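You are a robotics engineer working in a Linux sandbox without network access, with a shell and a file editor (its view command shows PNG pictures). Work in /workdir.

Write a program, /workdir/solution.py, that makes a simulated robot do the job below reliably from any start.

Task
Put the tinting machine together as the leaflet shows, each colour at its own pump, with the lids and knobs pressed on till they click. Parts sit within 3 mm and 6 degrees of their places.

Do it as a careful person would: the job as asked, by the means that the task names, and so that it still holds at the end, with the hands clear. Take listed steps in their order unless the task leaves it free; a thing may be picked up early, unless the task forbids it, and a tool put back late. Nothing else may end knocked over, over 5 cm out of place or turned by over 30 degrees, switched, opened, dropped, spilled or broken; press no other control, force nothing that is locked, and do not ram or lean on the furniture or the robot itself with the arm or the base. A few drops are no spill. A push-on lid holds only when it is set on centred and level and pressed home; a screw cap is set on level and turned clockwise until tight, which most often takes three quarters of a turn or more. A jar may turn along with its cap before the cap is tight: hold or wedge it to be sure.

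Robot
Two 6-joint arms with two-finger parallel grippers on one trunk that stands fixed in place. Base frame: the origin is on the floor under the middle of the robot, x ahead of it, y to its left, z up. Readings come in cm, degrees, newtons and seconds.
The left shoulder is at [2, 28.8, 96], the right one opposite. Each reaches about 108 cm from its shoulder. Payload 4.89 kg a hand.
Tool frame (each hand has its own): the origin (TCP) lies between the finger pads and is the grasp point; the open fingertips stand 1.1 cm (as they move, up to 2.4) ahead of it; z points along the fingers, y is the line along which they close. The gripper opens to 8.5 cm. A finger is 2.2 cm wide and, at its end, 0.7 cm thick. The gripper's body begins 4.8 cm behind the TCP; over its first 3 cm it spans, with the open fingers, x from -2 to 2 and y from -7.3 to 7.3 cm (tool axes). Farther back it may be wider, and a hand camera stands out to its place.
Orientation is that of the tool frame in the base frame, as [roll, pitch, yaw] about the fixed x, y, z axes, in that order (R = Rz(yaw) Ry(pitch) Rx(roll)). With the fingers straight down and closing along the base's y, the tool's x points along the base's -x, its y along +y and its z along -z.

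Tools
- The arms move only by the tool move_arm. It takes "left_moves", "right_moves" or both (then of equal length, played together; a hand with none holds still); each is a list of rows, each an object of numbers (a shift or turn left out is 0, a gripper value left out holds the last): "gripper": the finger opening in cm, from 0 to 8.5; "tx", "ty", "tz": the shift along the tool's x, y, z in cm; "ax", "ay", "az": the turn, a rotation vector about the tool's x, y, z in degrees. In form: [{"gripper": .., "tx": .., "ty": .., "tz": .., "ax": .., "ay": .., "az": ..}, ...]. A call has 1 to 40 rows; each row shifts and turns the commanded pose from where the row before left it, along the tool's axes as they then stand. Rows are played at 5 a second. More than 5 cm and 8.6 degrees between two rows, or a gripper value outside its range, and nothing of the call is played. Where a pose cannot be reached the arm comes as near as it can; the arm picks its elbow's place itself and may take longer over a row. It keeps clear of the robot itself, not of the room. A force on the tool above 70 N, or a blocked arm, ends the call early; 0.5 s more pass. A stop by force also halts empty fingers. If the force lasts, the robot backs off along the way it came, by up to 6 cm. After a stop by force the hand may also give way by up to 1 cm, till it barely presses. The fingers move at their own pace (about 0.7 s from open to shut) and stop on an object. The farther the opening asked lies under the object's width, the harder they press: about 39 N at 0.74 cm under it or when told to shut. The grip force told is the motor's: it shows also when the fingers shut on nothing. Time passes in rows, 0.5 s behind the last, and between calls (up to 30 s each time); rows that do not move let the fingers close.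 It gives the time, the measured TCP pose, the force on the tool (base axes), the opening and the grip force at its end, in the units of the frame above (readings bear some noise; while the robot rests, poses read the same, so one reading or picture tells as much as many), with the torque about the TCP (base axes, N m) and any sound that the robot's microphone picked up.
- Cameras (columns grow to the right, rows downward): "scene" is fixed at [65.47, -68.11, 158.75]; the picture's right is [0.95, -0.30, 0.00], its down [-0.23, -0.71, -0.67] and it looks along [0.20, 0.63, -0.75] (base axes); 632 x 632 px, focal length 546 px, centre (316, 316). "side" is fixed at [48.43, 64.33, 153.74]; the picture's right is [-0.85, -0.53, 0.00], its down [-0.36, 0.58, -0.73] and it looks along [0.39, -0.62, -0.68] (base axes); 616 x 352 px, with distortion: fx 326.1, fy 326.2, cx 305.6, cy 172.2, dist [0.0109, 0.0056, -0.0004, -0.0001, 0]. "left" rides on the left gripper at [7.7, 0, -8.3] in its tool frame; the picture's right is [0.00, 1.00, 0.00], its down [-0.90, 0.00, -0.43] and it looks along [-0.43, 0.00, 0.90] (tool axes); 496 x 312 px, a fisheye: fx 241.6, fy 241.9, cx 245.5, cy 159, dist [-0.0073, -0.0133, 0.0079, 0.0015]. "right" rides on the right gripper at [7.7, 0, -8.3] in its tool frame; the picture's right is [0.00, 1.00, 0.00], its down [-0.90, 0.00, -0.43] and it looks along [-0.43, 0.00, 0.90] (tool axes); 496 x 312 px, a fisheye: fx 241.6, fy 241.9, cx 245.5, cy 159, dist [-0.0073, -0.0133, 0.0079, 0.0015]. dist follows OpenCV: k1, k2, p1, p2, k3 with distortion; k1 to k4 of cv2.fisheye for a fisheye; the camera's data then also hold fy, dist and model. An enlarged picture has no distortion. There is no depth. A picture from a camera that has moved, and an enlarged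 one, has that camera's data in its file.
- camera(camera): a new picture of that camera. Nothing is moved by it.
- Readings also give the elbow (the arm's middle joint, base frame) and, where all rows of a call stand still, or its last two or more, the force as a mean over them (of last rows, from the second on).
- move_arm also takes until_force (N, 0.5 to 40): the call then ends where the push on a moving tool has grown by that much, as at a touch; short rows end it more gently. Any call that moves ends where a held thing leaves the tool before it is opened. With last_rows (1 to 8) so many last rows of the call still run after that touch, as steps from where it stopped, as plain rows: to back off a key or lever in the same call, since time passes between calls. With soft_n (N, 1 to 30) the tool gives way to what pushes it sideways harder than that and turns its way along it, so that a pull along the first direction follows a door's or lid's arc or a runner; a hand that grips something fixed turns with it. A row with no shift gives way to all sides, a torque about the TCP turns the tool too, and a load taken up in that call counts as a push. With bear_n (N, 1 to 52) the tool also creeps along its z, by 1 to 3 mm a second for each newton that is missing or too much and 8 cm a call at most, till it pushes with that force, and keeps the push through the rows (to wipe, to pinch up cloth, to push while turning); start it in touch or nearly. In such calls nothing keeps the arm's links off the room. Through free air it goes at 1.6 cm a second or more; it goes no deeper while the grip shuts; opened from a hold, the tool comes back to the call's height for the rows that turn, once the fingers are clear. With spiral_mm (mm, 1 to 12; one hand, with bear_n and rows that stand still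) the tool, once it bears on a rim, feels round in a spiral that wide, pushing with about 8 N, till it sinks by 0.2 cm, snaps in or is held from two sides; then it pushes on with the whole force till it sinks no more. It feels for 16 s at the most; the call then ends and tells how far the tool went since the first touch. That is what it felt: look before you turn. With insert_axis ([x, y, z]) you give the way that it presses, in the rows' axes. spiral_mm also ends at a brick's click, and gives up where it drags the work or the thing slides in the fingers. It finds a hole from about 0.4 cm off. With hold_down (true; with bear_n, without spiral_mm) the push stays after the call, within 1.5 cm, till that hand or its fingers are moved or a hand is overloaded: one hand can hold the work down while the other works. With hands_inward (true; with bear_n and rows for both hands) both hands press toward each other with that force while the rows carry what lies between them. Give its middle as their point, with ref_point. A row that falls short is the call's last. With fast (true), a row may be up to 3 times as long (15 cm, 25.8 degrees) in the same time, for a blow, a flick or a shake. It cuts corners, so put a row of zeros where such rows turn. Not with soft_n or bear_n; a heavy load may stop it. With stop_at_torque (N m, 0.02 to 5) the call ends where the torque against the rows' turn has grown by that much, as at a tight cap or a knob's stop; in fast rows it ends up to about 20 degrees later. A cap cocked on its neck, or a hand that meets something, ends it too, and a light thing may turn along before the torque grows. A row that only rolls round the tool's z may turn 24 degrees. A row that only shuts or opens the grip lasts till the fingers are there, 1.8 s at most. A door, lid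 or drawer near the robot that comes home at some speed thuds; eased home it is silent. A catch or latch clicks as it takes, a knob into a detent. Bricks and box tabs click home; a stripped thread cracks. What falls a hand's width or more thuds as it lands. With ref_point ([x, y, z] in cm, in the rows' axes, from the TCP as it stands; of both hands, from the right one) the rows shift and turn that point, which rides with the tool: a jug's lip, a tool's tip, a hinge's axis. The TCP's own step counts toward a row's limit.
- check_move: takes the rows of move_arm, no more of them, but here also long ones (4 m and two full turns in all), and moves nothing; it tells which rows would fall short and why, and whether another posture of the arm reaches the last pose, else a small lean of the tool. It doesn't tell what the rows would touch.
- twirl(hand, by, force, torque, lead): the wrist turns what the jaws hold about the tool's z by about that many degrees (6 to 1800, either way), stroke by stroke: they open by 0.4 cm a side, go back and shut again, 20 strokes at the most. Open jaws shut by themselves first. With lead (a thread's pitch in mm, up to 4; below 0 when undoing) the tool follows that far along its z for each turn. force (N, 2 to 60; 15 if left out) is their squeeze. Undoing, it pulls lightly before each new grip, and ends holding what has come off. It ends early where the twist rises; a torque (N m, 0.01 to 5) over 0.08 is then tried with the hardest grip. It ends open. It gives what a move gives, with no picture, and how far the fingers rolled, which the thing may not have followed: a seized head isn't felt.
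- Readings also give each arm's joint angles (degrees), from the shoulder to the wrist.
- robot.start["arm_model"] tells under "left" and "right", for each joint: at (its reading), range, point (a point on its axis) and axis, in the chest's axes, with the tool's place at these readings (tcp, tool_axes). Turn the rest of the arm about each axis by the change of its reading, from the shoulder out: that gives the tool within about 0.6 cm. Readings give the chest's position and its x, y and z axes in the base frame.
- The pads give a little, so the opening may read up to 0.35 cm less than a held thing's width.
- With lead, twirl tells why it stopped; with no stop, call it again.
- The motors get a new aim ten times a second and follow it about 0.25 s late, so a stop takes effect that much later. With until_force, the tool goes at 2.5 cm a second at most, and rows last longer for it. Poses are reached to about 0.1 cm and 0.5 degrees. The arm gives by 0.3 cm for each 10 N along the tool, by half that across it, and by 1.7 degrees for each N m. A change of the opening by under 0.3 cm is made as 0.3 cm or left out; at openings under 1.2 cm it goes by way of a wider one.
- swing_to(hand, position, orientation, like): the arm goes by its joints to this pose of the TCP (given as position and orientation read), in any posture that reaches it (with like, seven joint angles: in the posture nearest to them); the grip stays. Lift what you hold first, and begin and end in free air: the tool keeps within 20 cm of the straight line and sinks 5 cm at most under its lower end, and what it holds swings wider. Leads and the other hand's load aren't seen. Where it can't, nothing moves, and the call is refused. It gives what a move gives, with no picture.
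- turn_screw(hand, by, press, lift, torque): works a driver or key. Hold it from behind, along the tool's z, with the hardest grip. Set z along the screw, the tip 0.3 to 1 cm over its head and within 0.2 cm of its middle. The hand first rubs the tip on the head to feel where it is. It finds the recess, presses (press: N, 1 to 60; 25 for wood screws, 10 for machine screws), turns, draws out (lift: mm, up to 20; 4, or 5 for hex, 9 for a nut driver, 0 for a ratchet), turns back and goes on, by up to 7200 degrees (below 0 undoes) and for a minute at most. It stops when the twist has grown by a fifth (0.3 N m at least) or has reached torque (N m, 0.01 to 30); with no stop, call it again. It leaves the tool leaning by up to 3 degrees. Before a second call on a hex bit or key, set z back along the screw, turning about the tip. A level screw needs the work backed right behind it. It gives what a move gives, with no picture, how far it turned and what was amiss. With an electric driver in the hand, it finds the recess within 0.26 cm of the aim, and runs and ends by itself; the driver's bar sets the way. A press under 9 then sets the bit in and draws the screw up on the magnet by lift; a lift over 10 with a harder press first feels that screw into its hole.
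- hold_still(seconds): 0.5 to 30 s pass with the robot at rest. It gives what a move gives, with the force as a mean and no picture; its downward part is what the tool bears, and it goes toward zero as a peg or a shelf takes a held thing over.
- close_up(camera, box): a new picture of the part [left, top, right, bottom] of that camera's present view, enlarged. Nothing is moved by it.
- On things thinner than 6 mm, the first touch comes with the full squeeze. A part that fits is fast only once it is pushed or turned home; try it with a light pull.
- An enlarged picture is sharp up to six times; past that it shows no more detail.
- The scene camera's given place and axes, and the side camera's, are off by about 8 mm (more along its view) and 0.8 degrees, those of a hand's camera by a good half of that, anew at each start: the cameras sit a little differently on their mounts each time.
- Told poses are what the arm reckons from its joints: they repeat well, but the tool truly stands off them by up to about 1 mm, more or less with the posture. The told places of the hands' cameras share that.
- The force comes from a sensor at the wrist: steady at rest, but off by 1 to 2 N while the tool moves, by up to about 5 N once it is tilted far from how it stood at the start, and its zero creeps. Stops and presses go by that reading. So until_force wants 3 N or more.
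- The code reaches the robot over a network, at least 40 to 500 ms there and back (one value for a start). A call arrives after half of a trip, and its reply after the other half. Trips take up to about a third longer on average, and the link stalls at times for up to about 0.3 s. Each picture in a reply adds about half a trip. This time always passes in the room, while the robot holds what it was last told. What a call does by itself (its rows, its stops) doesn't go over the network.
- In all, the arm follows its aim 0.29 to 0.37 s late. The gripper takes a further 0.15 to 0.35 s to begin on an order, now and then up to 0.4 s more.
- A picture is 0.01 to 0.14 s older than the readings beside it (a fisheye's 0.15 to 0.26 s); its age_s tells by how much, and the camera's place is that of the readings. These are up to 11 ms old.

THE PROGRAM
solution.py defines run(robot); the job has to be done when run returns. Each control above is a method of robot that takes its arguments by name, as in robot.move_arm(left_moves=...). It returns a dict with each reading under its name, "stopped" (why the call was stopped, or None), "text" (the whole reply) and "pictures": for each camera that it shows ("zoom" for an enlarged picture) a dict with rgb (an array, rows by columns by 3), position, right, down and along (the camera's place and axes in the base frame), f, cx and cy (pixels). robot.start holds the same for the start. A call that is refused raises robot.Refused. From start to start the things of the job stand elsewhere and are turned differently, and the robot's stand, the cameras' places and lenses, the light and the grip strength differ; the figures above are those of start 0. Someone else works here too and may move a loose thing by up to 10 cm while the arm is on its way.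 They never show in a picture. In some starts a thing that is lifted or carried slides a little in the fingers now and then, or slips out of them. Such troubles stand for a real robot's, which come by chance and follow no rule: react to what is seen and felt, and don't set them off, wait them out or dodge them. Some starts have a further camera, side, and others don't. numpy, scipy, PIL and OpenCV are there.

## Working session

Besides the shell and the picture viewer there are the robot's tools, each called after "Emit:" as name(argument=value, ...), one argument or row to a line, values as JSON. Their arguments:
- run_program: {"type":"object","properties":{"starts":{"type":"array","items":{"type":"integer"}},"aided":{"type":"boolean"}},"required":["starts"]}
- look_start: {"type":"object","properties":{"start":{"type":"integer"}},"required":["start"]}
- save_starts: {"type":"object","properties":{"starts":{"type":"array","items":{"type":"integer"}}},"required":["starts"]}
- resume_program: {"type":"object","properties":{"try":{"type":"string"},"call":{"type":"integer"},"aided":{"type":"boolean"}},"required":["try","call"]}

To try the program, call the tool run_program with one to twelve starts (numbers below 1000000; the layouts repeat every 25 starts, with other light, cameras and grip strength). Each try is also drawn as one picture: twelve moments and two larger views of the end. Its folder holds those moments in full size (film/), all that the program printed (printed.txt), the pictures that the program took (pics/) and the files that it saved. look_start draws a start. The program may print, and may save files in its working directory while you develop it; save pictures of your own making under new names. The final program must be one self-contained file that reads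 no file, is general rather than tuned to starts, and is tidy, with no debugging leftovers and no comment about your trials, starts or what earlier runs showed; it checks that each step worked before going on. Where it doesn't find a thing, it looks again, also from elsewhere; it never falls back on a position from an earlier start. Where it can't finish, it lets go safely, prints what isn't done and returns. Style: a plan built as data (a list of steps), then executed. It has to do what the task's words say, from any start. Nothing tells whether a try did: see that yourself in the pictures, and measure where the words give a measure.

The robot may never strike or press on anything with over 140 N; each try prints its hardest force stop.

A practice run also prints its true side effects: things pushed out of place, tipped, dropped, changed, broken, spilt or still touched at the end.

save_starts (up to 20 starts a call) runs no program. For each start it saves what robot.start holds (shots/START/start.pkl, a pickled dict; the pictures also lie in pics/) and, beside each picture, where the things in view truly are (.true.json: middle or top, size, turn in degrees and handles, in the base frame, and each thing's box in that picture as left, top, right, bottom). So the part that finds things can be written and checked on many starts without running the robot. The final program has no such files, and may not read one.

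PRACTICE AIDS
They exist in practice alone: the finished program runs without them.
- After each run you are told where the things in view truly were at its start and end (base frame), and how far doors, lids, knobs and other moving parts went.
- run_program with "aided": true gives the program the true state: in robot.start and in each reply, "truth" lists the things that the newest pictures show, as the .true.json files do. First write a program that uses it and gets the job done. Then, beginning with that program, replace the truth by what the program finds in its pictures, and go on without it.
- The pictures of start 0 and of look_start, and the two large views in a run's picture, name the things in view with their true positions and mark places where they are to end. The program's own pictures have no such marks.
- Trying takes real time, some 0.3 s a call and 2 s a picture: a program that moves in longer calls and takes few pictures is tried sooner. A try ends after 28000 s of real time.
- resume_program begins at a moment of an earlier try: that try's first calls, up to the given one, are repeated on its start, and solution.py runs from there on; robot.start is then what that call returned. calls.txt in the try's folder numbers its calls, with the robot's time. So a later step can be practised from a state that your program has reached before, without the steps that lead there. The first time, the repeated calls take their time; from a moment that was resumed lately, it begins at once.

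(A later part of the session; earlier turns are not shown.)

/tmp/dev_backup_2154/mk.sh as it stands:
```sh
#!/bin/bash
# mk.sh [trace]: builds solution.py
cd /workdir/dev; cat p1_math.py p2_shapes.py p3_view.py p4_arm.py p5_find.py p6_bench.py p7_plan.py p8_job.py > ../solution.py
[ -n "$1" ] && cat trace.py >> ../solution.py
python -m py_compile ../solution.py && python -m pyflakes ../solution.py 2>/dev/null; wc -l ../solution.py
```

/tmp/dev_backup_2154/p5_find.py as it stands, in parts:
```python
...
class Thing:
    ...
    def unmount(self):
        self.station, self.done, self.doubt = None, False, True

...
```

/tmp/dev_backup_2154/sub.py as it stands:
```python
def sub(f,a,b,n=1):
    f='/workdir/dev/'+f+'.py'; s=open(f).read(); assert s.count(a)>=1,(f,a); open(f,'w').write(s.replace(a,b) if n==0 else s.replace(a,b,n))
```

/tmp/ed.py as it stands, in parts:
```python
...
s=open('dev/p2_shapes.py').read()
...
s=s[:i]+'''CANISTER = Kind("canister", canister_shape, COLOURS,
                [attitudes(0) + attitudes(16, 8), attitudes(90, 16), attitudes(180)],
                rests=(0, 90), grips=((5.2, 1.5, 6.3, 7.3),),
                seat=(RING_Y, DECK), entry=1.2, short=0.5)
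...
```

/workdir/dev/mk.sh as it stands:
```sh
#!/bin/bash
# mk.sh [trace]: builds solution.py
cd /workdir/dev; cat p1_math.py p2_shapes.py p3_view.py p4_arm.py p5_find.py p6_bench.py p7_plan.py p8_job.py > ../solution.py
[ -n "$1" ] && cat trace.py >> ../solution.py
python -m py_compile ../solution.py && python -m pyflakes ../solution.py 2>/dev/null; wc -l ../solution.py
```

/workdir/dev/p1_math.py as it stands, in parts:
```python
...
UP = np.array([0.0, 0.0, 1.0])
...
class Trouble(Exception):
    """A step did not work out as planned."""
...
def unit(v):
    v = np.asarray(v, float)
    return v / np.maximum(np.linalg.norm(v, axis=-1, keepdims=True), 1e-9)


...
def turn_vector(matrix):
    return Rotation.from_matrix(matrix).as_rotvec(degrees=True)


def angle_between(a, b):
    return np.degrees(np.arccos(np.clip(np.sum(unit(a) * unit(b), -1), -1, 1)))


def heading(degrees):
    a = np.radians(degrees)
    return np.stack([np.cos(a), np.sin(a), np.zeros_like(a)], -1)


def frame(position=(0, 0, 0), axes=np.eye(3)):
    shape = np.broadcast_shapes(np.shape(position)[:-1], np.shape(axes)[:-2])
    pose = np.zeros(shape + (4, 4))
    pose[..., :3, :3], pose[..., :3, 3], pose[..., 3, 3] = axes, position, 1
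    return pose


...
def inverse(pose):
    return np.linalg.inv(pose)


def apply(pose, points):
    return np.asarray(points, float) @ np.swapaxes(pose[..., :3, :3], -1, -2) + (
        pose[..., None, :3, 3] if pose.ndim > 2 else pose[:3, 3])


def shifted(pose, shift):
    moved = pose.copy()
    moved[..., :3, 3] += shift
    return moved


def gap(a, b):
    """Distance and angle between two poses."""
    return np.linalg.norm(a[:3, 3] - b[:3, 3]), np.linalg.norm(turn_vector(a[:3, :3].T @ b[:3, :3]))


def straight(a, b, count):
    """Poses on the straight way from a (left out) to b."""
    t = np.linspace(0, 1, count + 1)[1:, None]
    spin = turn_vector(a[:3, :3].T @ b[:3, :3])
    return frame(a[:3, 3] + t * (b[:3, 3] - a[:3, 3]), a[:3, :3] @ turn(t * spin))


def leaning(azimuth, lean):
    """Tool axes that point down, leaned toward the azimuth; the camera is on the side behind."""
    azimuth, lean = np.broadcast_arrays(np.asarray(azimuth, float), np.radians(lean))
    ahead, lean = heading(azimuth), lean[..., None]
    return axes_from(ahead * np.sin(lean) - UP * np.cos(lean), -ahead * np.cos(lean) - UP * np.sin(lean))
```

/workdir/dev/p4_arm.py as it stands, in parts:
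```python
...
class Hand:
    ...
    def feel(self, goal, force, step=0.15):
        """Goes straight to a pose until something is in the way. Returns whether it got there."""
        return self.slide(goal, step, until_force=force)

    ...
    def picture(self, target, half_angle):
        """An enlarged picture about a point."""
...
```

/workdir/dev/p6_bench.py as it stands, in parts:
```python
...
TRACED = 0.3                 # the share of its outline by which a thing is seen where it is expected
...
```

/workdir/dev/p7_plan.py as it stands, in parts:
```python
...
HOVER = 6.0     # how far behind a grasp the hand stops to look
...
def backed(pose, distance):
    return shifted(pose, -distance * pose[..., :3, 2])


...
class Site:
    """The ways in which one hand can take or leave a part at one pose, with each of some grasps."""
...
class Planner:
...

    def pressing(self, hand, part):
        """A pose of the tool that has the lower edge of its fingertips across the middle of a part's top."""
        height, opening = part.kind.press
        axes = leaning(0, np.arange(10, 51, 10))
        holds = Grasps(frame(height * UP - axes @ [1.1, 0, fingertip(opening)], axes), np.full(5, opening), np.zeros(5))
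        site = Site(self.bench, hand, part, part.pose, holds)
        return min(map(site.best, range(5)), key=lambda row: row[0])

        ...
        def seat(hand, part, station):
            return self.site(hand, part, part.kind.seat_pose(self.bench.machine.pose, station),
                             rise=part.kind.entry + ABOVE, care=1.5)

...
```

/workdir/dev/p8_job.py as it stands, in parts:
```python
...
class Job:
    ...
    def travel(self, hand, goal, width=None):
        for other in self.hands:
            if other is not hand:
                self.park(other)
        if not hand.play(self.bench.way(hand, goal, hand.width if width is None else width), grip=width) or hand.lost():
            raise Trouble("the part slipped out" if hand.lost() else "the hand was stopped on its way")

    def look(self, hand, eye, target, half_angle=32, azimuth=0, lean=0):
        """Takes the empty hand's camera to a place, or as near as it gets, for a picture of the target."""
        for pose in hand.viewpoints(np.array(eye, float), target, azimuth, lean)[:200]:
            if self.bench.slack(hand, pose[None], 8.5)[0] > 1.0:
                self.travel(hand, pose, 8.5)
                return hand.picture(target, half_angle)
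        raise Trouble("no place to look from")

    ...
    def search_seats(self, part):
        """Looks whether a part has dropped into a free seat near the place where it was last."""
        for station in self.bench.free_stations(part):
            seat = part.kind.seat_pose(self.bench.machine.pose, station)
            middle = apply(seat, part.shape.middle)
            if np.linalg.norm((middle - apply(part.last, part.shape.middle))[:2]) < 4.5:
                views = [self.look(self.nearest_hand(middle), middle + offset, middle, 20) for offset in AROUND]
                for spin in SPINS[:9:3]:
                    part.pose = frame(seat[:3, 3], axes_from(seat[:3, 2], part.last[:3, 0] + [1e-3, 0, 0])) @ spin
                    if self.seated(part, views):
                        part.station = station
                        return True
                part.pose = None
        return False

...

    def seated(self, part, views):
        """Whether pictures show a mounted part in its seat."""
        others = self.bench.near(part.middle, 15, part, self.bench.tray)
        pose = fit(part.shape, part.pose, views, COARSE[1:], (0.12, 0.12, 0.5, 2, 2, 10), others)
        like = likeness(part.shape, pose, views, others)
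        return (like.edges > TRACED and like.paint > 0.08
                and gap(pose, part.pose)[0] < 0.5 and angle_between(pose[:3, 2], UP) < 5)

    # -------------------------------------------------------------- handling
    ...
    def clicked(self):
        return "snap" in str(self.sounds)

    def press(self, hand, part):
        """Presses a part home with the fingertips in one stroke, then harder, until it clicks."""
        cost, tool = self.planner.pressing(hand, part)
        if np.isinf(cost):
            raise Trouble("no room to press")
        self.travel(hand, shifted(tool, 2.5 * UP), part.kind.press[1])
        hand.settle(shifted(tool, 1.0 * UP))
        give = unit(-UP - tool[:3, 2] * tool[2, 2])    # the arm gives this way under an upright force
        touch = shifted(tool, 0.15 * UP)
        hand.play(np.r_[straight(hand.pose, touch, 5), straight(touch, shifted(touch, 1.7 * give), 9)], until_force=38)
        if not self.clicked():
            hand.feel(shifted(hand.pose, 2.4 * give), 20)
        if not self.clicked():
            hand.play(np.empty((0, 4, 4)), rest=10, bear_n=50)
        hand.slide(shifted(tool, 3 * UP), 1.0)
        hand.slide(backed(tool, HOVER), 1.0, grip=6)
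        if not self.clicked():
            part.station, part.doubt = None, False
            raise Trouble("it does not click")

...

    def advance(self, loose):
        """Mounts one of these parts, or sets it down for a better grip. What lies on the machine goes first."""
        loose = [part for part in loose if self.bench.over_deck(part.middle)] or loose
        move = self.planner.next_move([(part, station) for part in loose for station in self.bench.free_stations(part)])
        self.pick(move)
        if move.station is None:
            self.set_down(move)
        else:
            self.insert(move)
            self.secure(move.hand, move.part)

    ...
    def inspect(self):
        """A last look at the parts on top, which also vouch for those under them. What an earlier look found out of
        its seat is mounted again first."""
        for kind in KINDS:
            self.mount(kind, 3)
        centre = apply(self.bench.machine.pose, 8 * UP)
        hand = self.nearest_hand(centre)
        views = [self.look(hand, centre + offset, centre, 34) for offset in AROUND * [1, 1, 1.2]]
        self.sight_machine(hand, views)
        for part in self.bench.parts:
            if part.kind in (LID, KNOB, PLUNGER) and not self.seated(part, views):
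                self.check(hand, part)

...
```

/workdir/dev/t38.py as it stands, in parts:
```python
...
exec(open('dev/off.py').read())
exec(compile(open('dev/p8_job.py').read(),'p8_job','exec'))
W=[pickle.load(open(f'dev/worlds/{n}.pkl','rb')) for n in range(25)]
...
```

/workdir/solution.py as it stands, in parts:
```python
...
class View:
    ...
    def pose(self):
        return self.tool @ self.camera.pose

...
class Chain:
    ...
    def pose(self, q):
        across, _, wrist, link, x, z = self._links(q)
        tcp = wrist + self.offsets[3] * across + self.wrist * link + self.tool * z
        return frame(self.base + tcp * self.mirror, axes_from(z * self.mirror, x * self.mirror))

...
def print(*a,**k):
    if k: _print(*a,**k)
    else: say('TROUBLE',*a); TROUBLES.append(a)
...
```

```bash
cd /workdir; sed -n '84,100p' dev/p1_math.py; cat > dev/exp_press.py <<'EOF'
import builtins
np.set_printoptions(precision=2,suppress=True,linewidth=200)
_f=open('log.txt','w')
def say(*a): builtins.print(*a,file=_f,flush=True)
class H:
    def __init__(s,robot,side): s.robot,s.side=robot,side; s.heard=[]; s.note(robot.move_arm(**{side+'_moves':[{},{}]}))
    def note(s,r):
        s.r=r; s.pose=frame(r[s.side+'_position'],Rotation.from_euler('xyz',r[s.side+'_orientation'],degrees=True).as_matrix())
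        s.F=np.array(r[s.side+'_contact_force']); s.M=np.array(r[s.side+'_moment']); s.heard.append(r.get('heard'))
    def play(s,poses,rest=2,grip=None,**kw):
        P=np.concatenate([s.pose[None],poses]); st=inverse(P[:-1])@P[1:]
        rows=[dict(zip(('tx','ty','tz','ax','ay','az'),map(float,np.r_[t[:3,3],turn_vector(t[:3,:3])]))) for t in st]+[{} for _ in range(rest)]
        if grip is not None: rows[0]['gripper']=grip
        s.note(s.robot.move_arm(**{s.side+'_moves':rows},**kw))
    def slide(s,T,step=1.,**kw):
        d,a=gap(s.pose,T); s.play(straight(s.pose,T,int(max(d/step,a/5))+1),**kw)
    def settle(s,T):
        for _ in range(3):
            d,a=gap(s.pose,T)
            if d<.055 and a<.6: return
            s.slide(T)
def run(robot):
    exec(open('/workdir/dev/exp_params.py').read(),globals())
    h=H(robot,SIDE)
    axes=leaning(AZ,LEAN); out=heading(AZ); side=np.cross(UP,out); local=np.array([1.1,0,2.4])
    base=frame(np.array(TOP)-axes@local,axes); say('base',base[:3,3],base[:3,2],'edge',apply(base,local))
    h.slide(shifted(base,3*UP),grip=OPEN)
    for off,k,depth in TRIES:
        tool=shifted(base,off*out); h.slide(shifted(tool,UP)); h.settle(shifted(tool,UP)); F0=h.F.copy()
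        give=unit(-UP-k*tool[:3,2]*tool[2,2]); touch=shifted(tool,.15*UP)
        h.play(np.r_[straight(h.pose,touch,5),straight(touch,shifted(touch,depth*give),9)],until_force=38)
        e=apply(h.pose,local)-TOP; F=h.F-F0
        say(f'off {off} k {k} depth {depth}: edge out {e@out:.2f} side {e@side:.2f} z {e[2]:.2f} F out {F@out:.1f} side {F@side:.1f} z {F[2]:.1f} lean {angle_between(h.pose[:3,2],-UP):.1f}',h.r.get('heard'),(h.r['stopped'] or '')[:30])
        h.slide(shifted(tool,3*UP))
        if 'snap' in str(h.heard) and STOP: break
        h.heard=[]
EOF
cat > dev/exp_params.py <<'EOF'
SIDE='right'; AZ=27.6; LEAN=30; OPEN=0.0; TOP=[92.79,-0.29,94.17]; STOP=False
TRIES=[(0.7,0,1.7),(0.7,1,1.7),(0.5,0,1.7),(0.3,1,1.7),(0.3,0,1.7),(0.15,1,1.7),(0.15,0,1.7),(0,1,1.7),(0,0,1.7),(0,-0.5,1.7),(0,0.5,1.7)]
EOF
cat dev/p1_math.py dev/exp_press.py > solution.py; python -m py_compile solution.py; grep -n "def fingertip" -A4 dev/p*.py
```

```text
def straight(a, b, count):
    """Poses on the straight way from a (left out) to b."""
    t = np.linspace(0, 1, count + 1)[1:, None]
    spin = turn_vector(a[:3, :3].T @ b[:3, :3])
    return frame(a[:3, 3] + t * (b[:3, 3] - a[:3, 3]), a[:3, :3] @ turn(t * spin))


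def leaning(azimuth, lean):
    """Tool axes that point down, leaned toward the azimuth; the camera is on the side behind."""
    azimuth, lean = np.broadcast_arrays(np.asarray(azimuth, float), np.radians(lean))
    ahead, lean = heading(azimuth), lean[..., None]
    return axes_from(ahead * np.sin(lean) - UP * np.cos(lean), -ahead * np.cos(lean) - UP * np.sin(lean))

dev/p3_view.py:5:def fingertip(width):
dev/p3_view.py-6-    """How far the fingertips stand ahead of the TCP at this opening."""
dev/p3_view.py-7-    return np.sqrt(32.6 - (width / 2 - 0.51) ** 2) - 3.21
dev/p3_view.py-8-
dev/p3_view.py-9-
```

Emit:
resume_program(
  try="runs/028_start654324",
  call=376,
  aided=true,
)

```text
start 654324: the program ran to its end; ended at 889 s after 46 calls; force stops 0; side effects: none; picture: runs/029_start654324/film.png
truly, at the start (base frame, cm): tinting machine middle [83.3, -1.8, 84.9], turned -11.0 degrees; red canister middle [86.8, 33.1, 84.7], turned 129.0 degrees; stirring paddle middle [93.1, -19.4, 82.3], turned -142.0 degrees; red plunger middle [73.4, -13.6, 84.2], turned -103.0 degrees; yellow canister middle [87.8, 44.0, 84.4], turned -31.0 degrees; stirring paddle middle [83.4, -26.0, 85.7], turned -45.0 degrees; yellow plunger middle [72.0, -37.4, 84.2], turned 127.0 degrees; blue canister middle [83.7, 19.1, 84.7], turned -51.0 degrees; stirring paddle middle [80.5, -37.6, 85.7], turned 145.0 degrees; blue plunger middle [76.4, -18.0, 84.2], turned -90.0 degrees; canister lid middle [71.8, 38.4, 81.6], turned -90.0 degrees; grey stirrer knob middle [67.7, -14.1, 81.8], turned -41.0 degrees; canister lid middle [71.8, 29.6, 81.6], turned -90.0 degrees; grey stirrer knob middle [66.8, -25.4, 81.8], turned 179.0 degrees; canister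 lid middle [68.0, 21.5, 81.6], turned 174.0 degrees; grey stirrer knob middle [66.4, -34.4, 81.8], turned -12.0 degrees
truly, at the end (base frame, cm): tinting machine middle [83.3, -1.7, 84.9], turned -11.0 degrees; red canister middle [75.2, 3.1, 87.3], turned 74.0 degrees; stirring paddle middle [92.8, -0.1, 88.6], turned -171.0 degrees; red plunger middle [73.4, -13.6, 84.2], turned -103.0 degrees; yellow canister middle [84.0, 1.4, 87.2], turned 178.0 degrees; stirring paddle middle [84.0, 1.5, 88.7], turned -21.0 degrees; yellow plunger middle [72.0, -37.4, 84.2], turned 127.0 degrees; blue canister middle [92.8, -0.2, 87.1], turned -113.0 degrees; stirring paddle middle [75.2, 3.0, 88.7], turned -178.0 degrees; blue plunger middle [76.4, -18.0, 84.2], turned -90.0 degrees; canister lid middle [84.0, 1.4, 91.1], turned -115.0 degrees; grey stirrer knob middle [92.9, -0.2, 93.4], turned -29.0 degrees; canister lid middle [92.8, -0.2, 91.0], turned -114.0 degrees; grey stirrer knob middle [84.1, 1.5, 93.4], turned -158.0 degrees; canister lid middle [75.2, 3.1, 91.1], turned 149.0 degrees; grey stirrer knob middle [75.3, 3.0, 93.5], turned 26.0 degrees
```

```bash
cd /workdir; cat runs/029_start654324/log.txt
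```

```text
base [92.57 -0.4  96.8 ] [ 0.44  0.23 -0.87] edge [92.79 -0.29 94.17]
off 0.7 k 0 depth 1.7: edge out 0.81 side -0.09 z -0.05 F out 1.8 side -1.6 z 22.1 lean 31.3 None 
off 0.7 k 1 depth 1.7: edge out 1.16 side -0.05 z -0.03 F out -0.6 side -1.2 z 21.4 lean 30.5 None 
off 0.5 k 0 depth 1.7: edge out 0.56 side -0.14 z -0.07 F out 0.6 side -2.0 z 19.9 lean 30.8 None 
off 0.3 k 1 depth 1.7: edge out 0.71 side 0.03 z -0.03 F out -0.7 side -1.6 z 20.0 lean 30.7 snap 
off 0.3 k 0 depth 1.7: edge out 0.40 side -0.09 z -0.00 F out -0.7 side 0.1 z 19.8 lean 31.2 None 
off 0.15 k 1 depth 1.7: edge out 0.52 side -0.02 z 0.00 F out -3.7 side -1.0 z 22.2 lean 30.6 None 
off 0.15 k 0 depth 1.7: edge out 0.23 side -0.07 z 0.02 F out -1.2 side -2.0 z 21.2 lean 30.9 None 
off 0 k 1 depth 1.7: edge out 0.33 side -0.11 z 0.02 F out -4.0 side -0.7 z 20.5 lean 30.7 None 
off 0 k 0 depth 1.7: edge out 0.01 side -0.08 z 0.00 F out -1.5 side -1.6 z 20.7 lean 30.7 None 
off 0 k -0.5 depth 1.7: edge out -0.51 side -0.09 z 0.04 F out 2.8 side -3.1 z 20.1 lean 31.1 None 
off 0 k 0.5 depth 1.7: edge out 0.36 side -0.07 z -0.01 F out -4.3 side -0.0 z 22.4 lean 31.1 None 
```

```bash
cd /workdir; python - <<'EOF'
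s=open('dev/exp_press.py').read()
s=s.replace("    axes=leaning(AZ,LEAN)","""    T=robot.camera(camera=SIDE)['truth']; k=min((t for t in T if NAME in t['name']),key=lambda t:np.linalg.norm(np.array(t['centre'][:2])-TOP[:2])); say(k); TOP[:2]=k['centre'][:2]
    axes=leaning(AZ,LEAN)""")
s=s.replace("for off,k,depth in TRIES:","for off,sd,k,depth in TRIES:").replace("shifted(base,off*out)","shifted(base,off*out+sd*side)").replace("off {off} k","off {off} side {sd} k")
s=s.replace("lean {angle_between","roll {np.degrees(h.pose[2,1]):.1f} lean {angle_between")
open('dev/exp_press.py','w').write(s)
EOF
cat > dev/exp_params.py <<'EOF'
SIDE='right'; AZ=27.6; LEAN=30; OPEN=0.0; TOP=[92.79,-0.29,94.17]; STOP=True; NAME='knob'
TRIES=[(0,sd,0,1.7) for sd in (-0.9,-0.7,-0.55,-0.4,-0.25,-0.1,0.05,0.2)]
EOF
cat dev/p1_math.py dev/exp_press.py > solution.py; python -m py_compile solution.py
```

```text
(no output)
```

Emit:
resume_program(
  try="runs/028_start654324",
  call=376,
  aided=true,
)

```text
start 654324: the program ran to its end; ended at 800 s after 6 calls; force stops 0; side effects: none; picture: runs/030_start654324/film.png
truly, at the start (base frame, cm): tinting machine middle [83.3, -1.8, 84.9], turned -11.0 degrees; red canister middle [86.8, 33.1, 84.7], turned 129.0 degrees; stirring paddle middle [93.1, -19.4, 82.3], turned -142.0 degrees; red plunger middle [73.4, -13.6, 84.2], turned -103.0 degrees; yellow canister middle [87.8, 44.0, 84.4], turned -31.0 degrees; stirring paddle middle [83.4, -26.0, 85.7], turned -45.0 degrees; yellow plunger middle [72.0, -37.4, 84.2], turned 127.0 degrees; blue canister middle [83.7, 19.1, 84.7], turned -51.0 degrees; stirring paddle middle [80.5, -37.6, 85.7], turned 145.0 degrees; blue plunger middle [76.4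, -18.0, 84.2], turned -90.0 degrees; canister lid middle [71.8, 38.4, 81.6], turned -90.0 degrees; grey stirrer knob middle [67.7, -14.1, 81.8], turned -41.0 degrees; canister lid middle [71.8, 29.6, 81.6], turned -90.0 degrees; grey stirrer knob middle [66.8, -25.4, 81.8], turned 179.0 degrees; canister lid middle [68.0, 21.5, 81.6], turned 174.0 degrees; grey stirrer knob middle [66.4, -34.4, 81.8], turned -12.0 degrees
truly, at the end (base frame, cm): tinting machine middle [83.3, -1.7, 84.9], turned -11.0 degrees; red canister middle [75.2, 3.1, 87.3], turned 74.0 degrees; stirring paddle middle [92.8, -0.2, 88.6], turned -171.0 degrees; red plunger middle [73.4, -13.6, 84.2], turned -103.0 degrees; yellow canister middle [84.0, 1.4, 87.2], turned 178.0 degrees; stirring paddle middle [84.0, 1.5, 88.7], turned -21.0 degrees; yellow plunger middle [72.0, -37.4, 84.2], turned 127.0 degrees; blue canister middle [92.8, -0.2, 87.1], turned -114.0 degrees; blue plunger middle [76.4, -18.0, 84.2], turned -90.0 degrees; canister lid middle [84.0, 1.4, 91.1], turned -115.0 degrees; grey stirrer knob middle [92.8, -0.2, 93.4], turned -29.0 degrees; canister lid middle [92.8, -0.2, 91.0], turned -114.0 degrees; grey stirrer knob middle [84.1, 1.5, 93.4], turned -158.0 degrees; canister lid middle [75.2, 3.1, 91.1], turned 149.0 degrees; grey stirrer knob middle [75.3, 3.0, 93.5], turned 26.0 degrees; tinting machine work board middle [76.6, 2.0, 81.2], turned -90.0 degrees
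```

```bash
cd /workdir; cat runs/030_start654324/log.txt
```

```text
{'name': 'grey stirrer knob', 'centre': [92.8, -0.3, 93.5], 'size': [2.6, 2.6, 1.8], 'yaw': -29.0, 'tilt': 0, 'foot_top_z': [92.5, 94.4]}
base [92.58 -0.41 96.8 ] [ 0.44  0.23 -0.87] edge [92.8  -0.3  94.17]
off 0 side -0.9 k 0 depth 1.7: edge out 0.03 side -0.96 z -0.06 F out 0.5 side -2.2 z 19.8 roll -0.3 lean 30.9 snap 
```

```bash
cd /workdir; cat > dev/exp_params.py <<'EOF'
SIDE='right'; AZ=27.6; LEAN=30; OPEN=0.0; TOP=[92.79,-0.29,94.17]; STOP=True; NAME='knob'
TRIES=[(0,0,0,d) for d in (0.8,1.0,1.2,1.35,1.5,1.6,1.7,1.8,1.9,2.1,2.4,2.8)]
EOF
```

```text
(no output)
```

Emit:
resume_program(
  try="runs/028_start654324",
  call=376,
  aided=true,
)

```text
start 654324: the program ran to its end; ended at 823 s after 18 calls; force stops 0; side effects: none; picture: runs/031_start654324/film.png
truly, at the start (base frame, cm): tinting machine middle [83.3, -1.8, 84.9], turned -11.0 degrees; red canister middle [86.8, 33.1, 84.7], turned 129.0 degrees; stirring paddle middle [93.1, -19.4, 82.3], turned -142.0 degrees; red plunger middle [73.4, -13.6, 84.2], turned -103.0 degrees; yellow canister middle [87.8, 44.0, 84.4], turned -31.0 degrees; stirring paddle middle [83.4, -26.0, 85.7], turned -45.0 degrees; yellow plunger middle [72.0, -37.4, 84.2], turned 127.0 degrees; blue canister middle [83.7, 19.1, 84.7], turned -51.0 degrees; stirring paddle middle [80.5, -37.6, 85.7], turned 145.0 degrees; blue plunger middle [76.4, -18.0, 84.2], turned -90.0 degrees; canister lid middle [71.8, 38.4, 81.6], turned -90.0 degrees; grey stirrer knob middle [67.7, -14.1, 81.8], turned -41.0 degrees; canister lid middle [71.8, 29.6, 81.6], turned -90.0 degrees; grey stirrer knob middle [66.8, -25.4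, 81.8], turned 179.0 degrees; canister lid middle [68.0, 21.5, 81.6], turned 174.0 degrees; grey stirrer knob middle [66.4, -34.4, 81.8], turned -12.0 degrees
truly, at the end (base frame, cm): tinting machine middle [83.3, -1.7, 84.9], turned -11.0 degrees; red canister middle [75.2, 3.1, 87.3], turned 74.0 degrees; stirring paddle middle [92.9, -0.2, 88.6], turned -171.0 degrees; red plunger middle [73.4, -13.6, 84.2], turned -103.0 degrees; yellow canister middle [84.0, 1.4, 87.2], turned 178.0 degrees; stirring paddle middle [84.0, 1.5, 88.7], turned -21.0 degrees; yellow plunger middle [72.0, -37.4, 84.2], turned 127.0 degrees; blue canister middle [92.8, -0.2, 87.1], turned -114.0 degrees; blue plunger middle [76.4, -18.0, 84.2], turned -90.0 degrees; canister lid middle [84.0, 1.4, 91.1], turned -115.0 degrees; grey stirrer knob middle [92.9, -0.2, 93.4], turned -29.0 degrees; canister lid middle [92.8, -0.2, 91.0], turned -114.0 degrees; grey stirrer knob middle [84.1, 1.5, 93.4], turned -158.0 degrees; canister lid middle [75.2, 3.1, 91.1], turned 149.0 degrees; grey stirrer knob middle [75.3, 3.0, 93.5], turned 26.0 degrees; tinting machine work board middle [76.6, 2.0, 81.2], turned -90.0 degrees
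```

```bash
cd /workdir; cat runs/031_start654324/log.txt
```

```text
{'name': 'grey stirrer knob', 'centre': [92.8, -0.3, 93.5], 'size': [2.6, 2.6, 1.8], 'yaw': -29.0, 'tilt': 0, 'foot_top_z': [92.5, 94.4]}
base [92.58 -0.41 96.8 ] [ 0.44  0.23 -0.87] edge [92.8  -0.3  94.17]
off 0 side 0 k 0 depth 0.8: edge out -0.04 side -0.04 z 0.11 F out 0.1 side -0.9 z 11.9 roll -0.3 lean 30.3 None 
off 0 side 0 k 0 depth 1.0: edge out 0.02 side -0.06 z 0.10 F out -0.9 side -0.5 z 14.5 roll -0.1 lean 30.4 None 
off 0 side 0 k 0 depth 1.2: edge out 0.04 side -0.09 z 0.05 F out -0.6 side -0.6 z 15.2 roll -0.3 lean 30.8 snap 
```

```bash
cd /workdir; grep -h "heard snap" runs/0[12]*/trace.txt | sed -e 's/^ *[0-9.]* *//' -e 's/STOP.*heard/heard/' -e 's/ F .*//' | sort | uniq -c | sort -rn; grep -l "bear_n': 50" runs/0[12]*/trace.txt; grep -h -B3 "does not click" runs/01*/trace.txt runs/02[0-7]*/trace.txt | cut -c1-200 | head -30
```

```text
    283 move_arm {'until_force': 38} heard snap
     91 move_arm {'until_force': 36} heard snap
      3 move_arm {'until_force': 4} heard snap
      1 move_arm {} heard snap
      1 move_arm {'until_force': 20} heard snap
runs/028_start654324/trace.txt
 622.7        move_arm {} STOP None heard thud F [-0.8, -0.2, 0.4] at [76.19, -17.61, 94.45]
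 625.0        move_arm {} STOP None heard thud, thud F [-1.1, -0.3, 0.1] at [78.07, -19.76, 99.53]
 639.1        move_arm {'until_force': 20} STOP stopped in row 10 (right hand): the force on the tool changed by as mu heard None F [-1.6, -0.5, 6.2] at [76.44, -16.67, 96.16]
 646.1 TROUBLE mount knob 1 of 3: it does not click
```

```bash
cd /workdir; cat > /tmp/edit.py <<'EOF'
exec(open('dev/sub.py').read())
sub('p8_job','''                    if self.seated(part, views):
                        part.station = station''','''                    if self.sight_mounted(part, views) is not None:
                        part.station = station''')
sub('p8_job','''    def seated(self, part, views):
        """Whether pictures show a mounted part in its seat."""
''','''    def sight_mounted(self, part, views):
        """The pose in which pictures show a mounted part, or None if they do not show it in its seat."""
''')
sub('p8_job','''        return (like.edges > TRACED and like.paint > 0.08
                and gap(pose, part.pose)[0] < 0.5 and angle_between(pose[:3, 2], UP) < 5)
''','''        seated = gap(pose, part.pose)[0] < 0.5 and angle_between(pose[:3, 2], UP) < 5
        return pose if seated and like.edges > TRACED and like.paint > 0.08 else None
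''')
s=open('dev/p8_job.py').read()
a=s.index('    def press(self'); b=s.index('    def advance(self')
s=s[:a]+'''    def press(self, hand, part, seen):
        """Presses a part home with the fingertips, straight down on the middle of its top. Until it clicks, it is
        pressed harder, and then a little nearer and farther, since a push off its middle cocks it."""
        cost, tool = self.planner.pressing(hand, part, shifted(part.pose, (seen - part.pose)[:3, 3] * [1, 1, 0]))
        if np.isinf(cost):
            raise Trouble("no room to press")
        self.travel(hand, shifted(tool, 2.5 * UP), part.kind.press[1])
        for farther in (0, -0.3, 0.3):
            touch = shifted(tool, 0.15 * UP + farther * unit(tool[:3, 2] * [1, 1, 0]))
            hand.settle(shifted(touch, 0.85 * UP))
            stroke = np.r_[straight(hand.pose, touch, 5), straight(touch, shifted(touch, -1.7 * UP), 9)]
            hand.play(stroke, until_force=38)
            if not self.clicked():
                hand.feel(shifted(hand.pose, -2.4 * UP), 20)
            hand.slide(shifted(tool, 3 * UP), 1.0)
            if self.clicked():
                break
        hand.slide(backed(tool, HOVER), 1.0, grip=6)
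        if not self.clicked():
            part.station, part.doubt = None, False
            raise Trouble("it does not click")

    def check(self, hand, part):
        """Makes sure that a mounted part is in its seat, with a second look if the first leaves doubt.
        Returns its pose as it was seen."""
        views = [hand.picture(part.middle, 30)]
        for offset in (None, [-14, 9, 15], [-12, -9, 17]):
            if offset:
                views = views[1:] + [self.look(hand, part.middle + offset, part.middle, 20)]
            seen = self.sight_mounted(part, views)
            if seen is not None:
                return seen
        part.unmount()
        raise Trouble(f"a {part.kind.name} is not in its seat")

    def secure(self, hand, part):
        """Checks a part that has been put in its seat, and presses it home if it is one that clicks."""
        seen = self.check(hand, part)
        if part.kind.press and not self.clicked():
            self.press(hand, part, seen)
            self.check(hand, part)
        part.done = True

'''+s[b:]
s=s.replace("and not self.seated(part, views):","and self.sight_mounted(part, views) is None:")
open('dev/p8_job.py','w').write(s)
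sub('p7_plan','''    def pressing(self, hand, part):''','''    def pressing(self, hand, part, pose):''')
sub('p7_plan','''site = Site(self.bench, hand, part, part.pose, holds)
        return min(map''','''site = Site(self.bench, hand, part, pose, holds)
        return min(map''')
EOF
python /tmp/edit.py; grep -n "seated\|pressing\|\.press\b\|def press\|\.check\b" dev/p*.py dev/trace.py dev/t38.py dev/off.py | cut -c1-220
```

```text
dev/p7_plan.py:167:    def pressing(self, hand, part, pose):
dev/p7_plan.py:169:        height, opening = part.kind.press
dev/p8_job.py:203:        seated = gap(pose, part.pose)[0] < 0.5 and angle_between(pose[:3, 2], UP) < 5
dev/p8_job.py:204:        return pose if seated and like.edges > TRACED and like.paint > 0.08 else None
dev/p8_job.py:268:            if not kind.press:
dev/p8_job.py:309:    def press(self, hand, part, seen):
dev/p8_job.py:312:        cost, tool = self.planner.pressing(hand, part, shifted(part.pose, (seen - part.pose)[:3, 3] * [1, 1, 0]))
dev/p8_job.py:315:        self.travel(hand, shifted(tool, 2.5 * UP), part.kind.press[1])
dev/p8_job.py:346:        seen = self.check(hand, part)
dev/p8_job.py:347:        if part.kind.press and not self.clicked():
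dev/p8_job.py:348:            self.press(hand, part, seen)
dev/p8_job.py:349:            self.check(hand, part)
dev/p8_job.py:405:                self.check(hand, part)
dev/trace.py:72:wrap(Planner,'pressing',after=lambda s,r,m,h,p:say('   pressing',h.side,f'cost {r[0]:.1f}',r[1] is not None and (r[1][:3,3],'z',r[1][:3,2],'q',h.chain.joints(r[1])[0].round(),'part',p.pose[:3,3])))
dev/trace.py:77:def _seated(s,r,m,p,vs):
dev/trace.py:80:wrap(Job,'seated',after=_seated)
dev/t38.py:43:Job.sight_part=Job.sight_hold=lambda s,*a:OK; Job.sight_machine=lambda s,*a:s.bench.machine.pose; Job.seated=lambda s,*a:True
```

```bash
cd /workdir; grep -n -A12 "_seated\b\|_press\b" dev/trace.py | cut -c1-240 | head -70
```

```text
77:def _seated(s,r,m,p,vs):
78-    o=s.bench.near(p.middle,15,p,s.bench.tray); pose=fit(p.shape,p.pose,vs,COARSE[1:],(0.12,0.12,0.5,2,2,10),o)
79-    say('   mounted',nm(p),r,lk(likeness(p.shape,pose,vs,o)),'off',pose[:3,3]-p.pose[:3,3],f'tilt {angle_between(pose[:3,2],UP):.1f}',err(p),'pic',len(LOG)-1)
80:wrap(Job,'seated',after=_seated)
81-wrap(Job,'inspect',before=lambda s:say('INSPECT'))
82-wrap(Job,'free_hands',before=lambda s:say('  free hands',[(h.side,h.holding and nm(h.holding),h.width) for h in s.hands]))
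83-_next=Planner.next_move; FLIPS=dict(random.choice(FAULTS['flips'])) if FAULTS and 'flips' in FAULTS else {}
84-def _nm(s,wanted):
85-    p=wanted[0][0]; t=FLIPS.get(p.kind.name)
86-    if t and sum(q.done for q in s.bench.parts if q.kind is p.kind)==1:
87-        del FLIPS[p.kind.name]
88-        m=cheapest(join(s.site(h,p,p.pose),s.site(h,p,pose),99) for h in s.hands for pose in s.rest_poses(p,h,[t]))
89-        say('  INJECT flip',nm(p),t,m.cost)
90-        if m.part: return m
91-    return _next(s,wanted)
92-Planner.next_move=_nm
```

```bash
cd /workdir; sed -i "s/wrap(Planner,'pressing',after=lambda s,r,m,h,p:/wrap(Planner,'pressing',after=lambda s,r,m,h,p,q:/; s/wrap(Job,'seated',after=_seated)/wrap(Job,'sight_mounted',after=_seated)/; s/say('   mounted',nm(p),r,/say('   mounted',nm(p),r is not None,/" dev/trace.py; sed -i "s/Job.seated=lambda s,\*a:True/Job.sight_mounted=lambda s,p,v:p.pose/" dev/t38.py; sed -n 70,76p dev/trace.py | cut -c1-260; dev/mk.sh t; timeout 500 python dev/t38.py 1024 2>&1 | tail -5 | cut -c1-200
```

```text
wrap(Job,'thread',after=lambda s,r,m,h,t,a,**k:say(f'   short {h.pose[2,3]-t[2,3]:.2f}',r,k,'F',h.force,'lateral',(h.pose[:2,3]-t[:2,3])))
wrap(Job,'press',after=lambda s,r,m,h,p:say('   pressed'))
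wrap(Planner,'pressing',after=lambda s,r,m,h,p,q:say('   pressing',h.side,f'cost {r[0]:.1f}',r[1] is not None and (r[1][:3,3],'z',r[1][:3,2],'q',h.chain.joints(r[1])[0].round(),'part',p.pose[:3,3])))
def _played(s,r,m,*a,**k):
    if 'press' in [x.name for x in traceback.extract_stack()][-6:-2]: say('     play',k,s.pose[:3,3],'z',s.pose[:3,2],'F',s.force,'M',LAST[0].get(s.side+'_moment'),'w',s.width)
wrap(Hand,'play',after=_played)
wrap(Job,'set_down',after=lambda s,r,m,mv:say('   set down',mv.goal[:3,3],f't{angle_between(mv.goal[:3,2],UP):.0f}'))
1992 ../solution.py
1024 OK  [77.  2.] M-11  |  10s
```

```bash
cd /workdir; sed -i "s/wrap(Job,'press',after=lambda s,r,m,h,p:/wrap(Job,'press',after=lambda s,r,m,h,p,q:/" dev/trace.py; dev/mk.sh t; ls dev/FAULTS 2>&1
```

```text
1992 ../solution.py
ls: cannot access 'dev/FAULTS': No such file or directory
```

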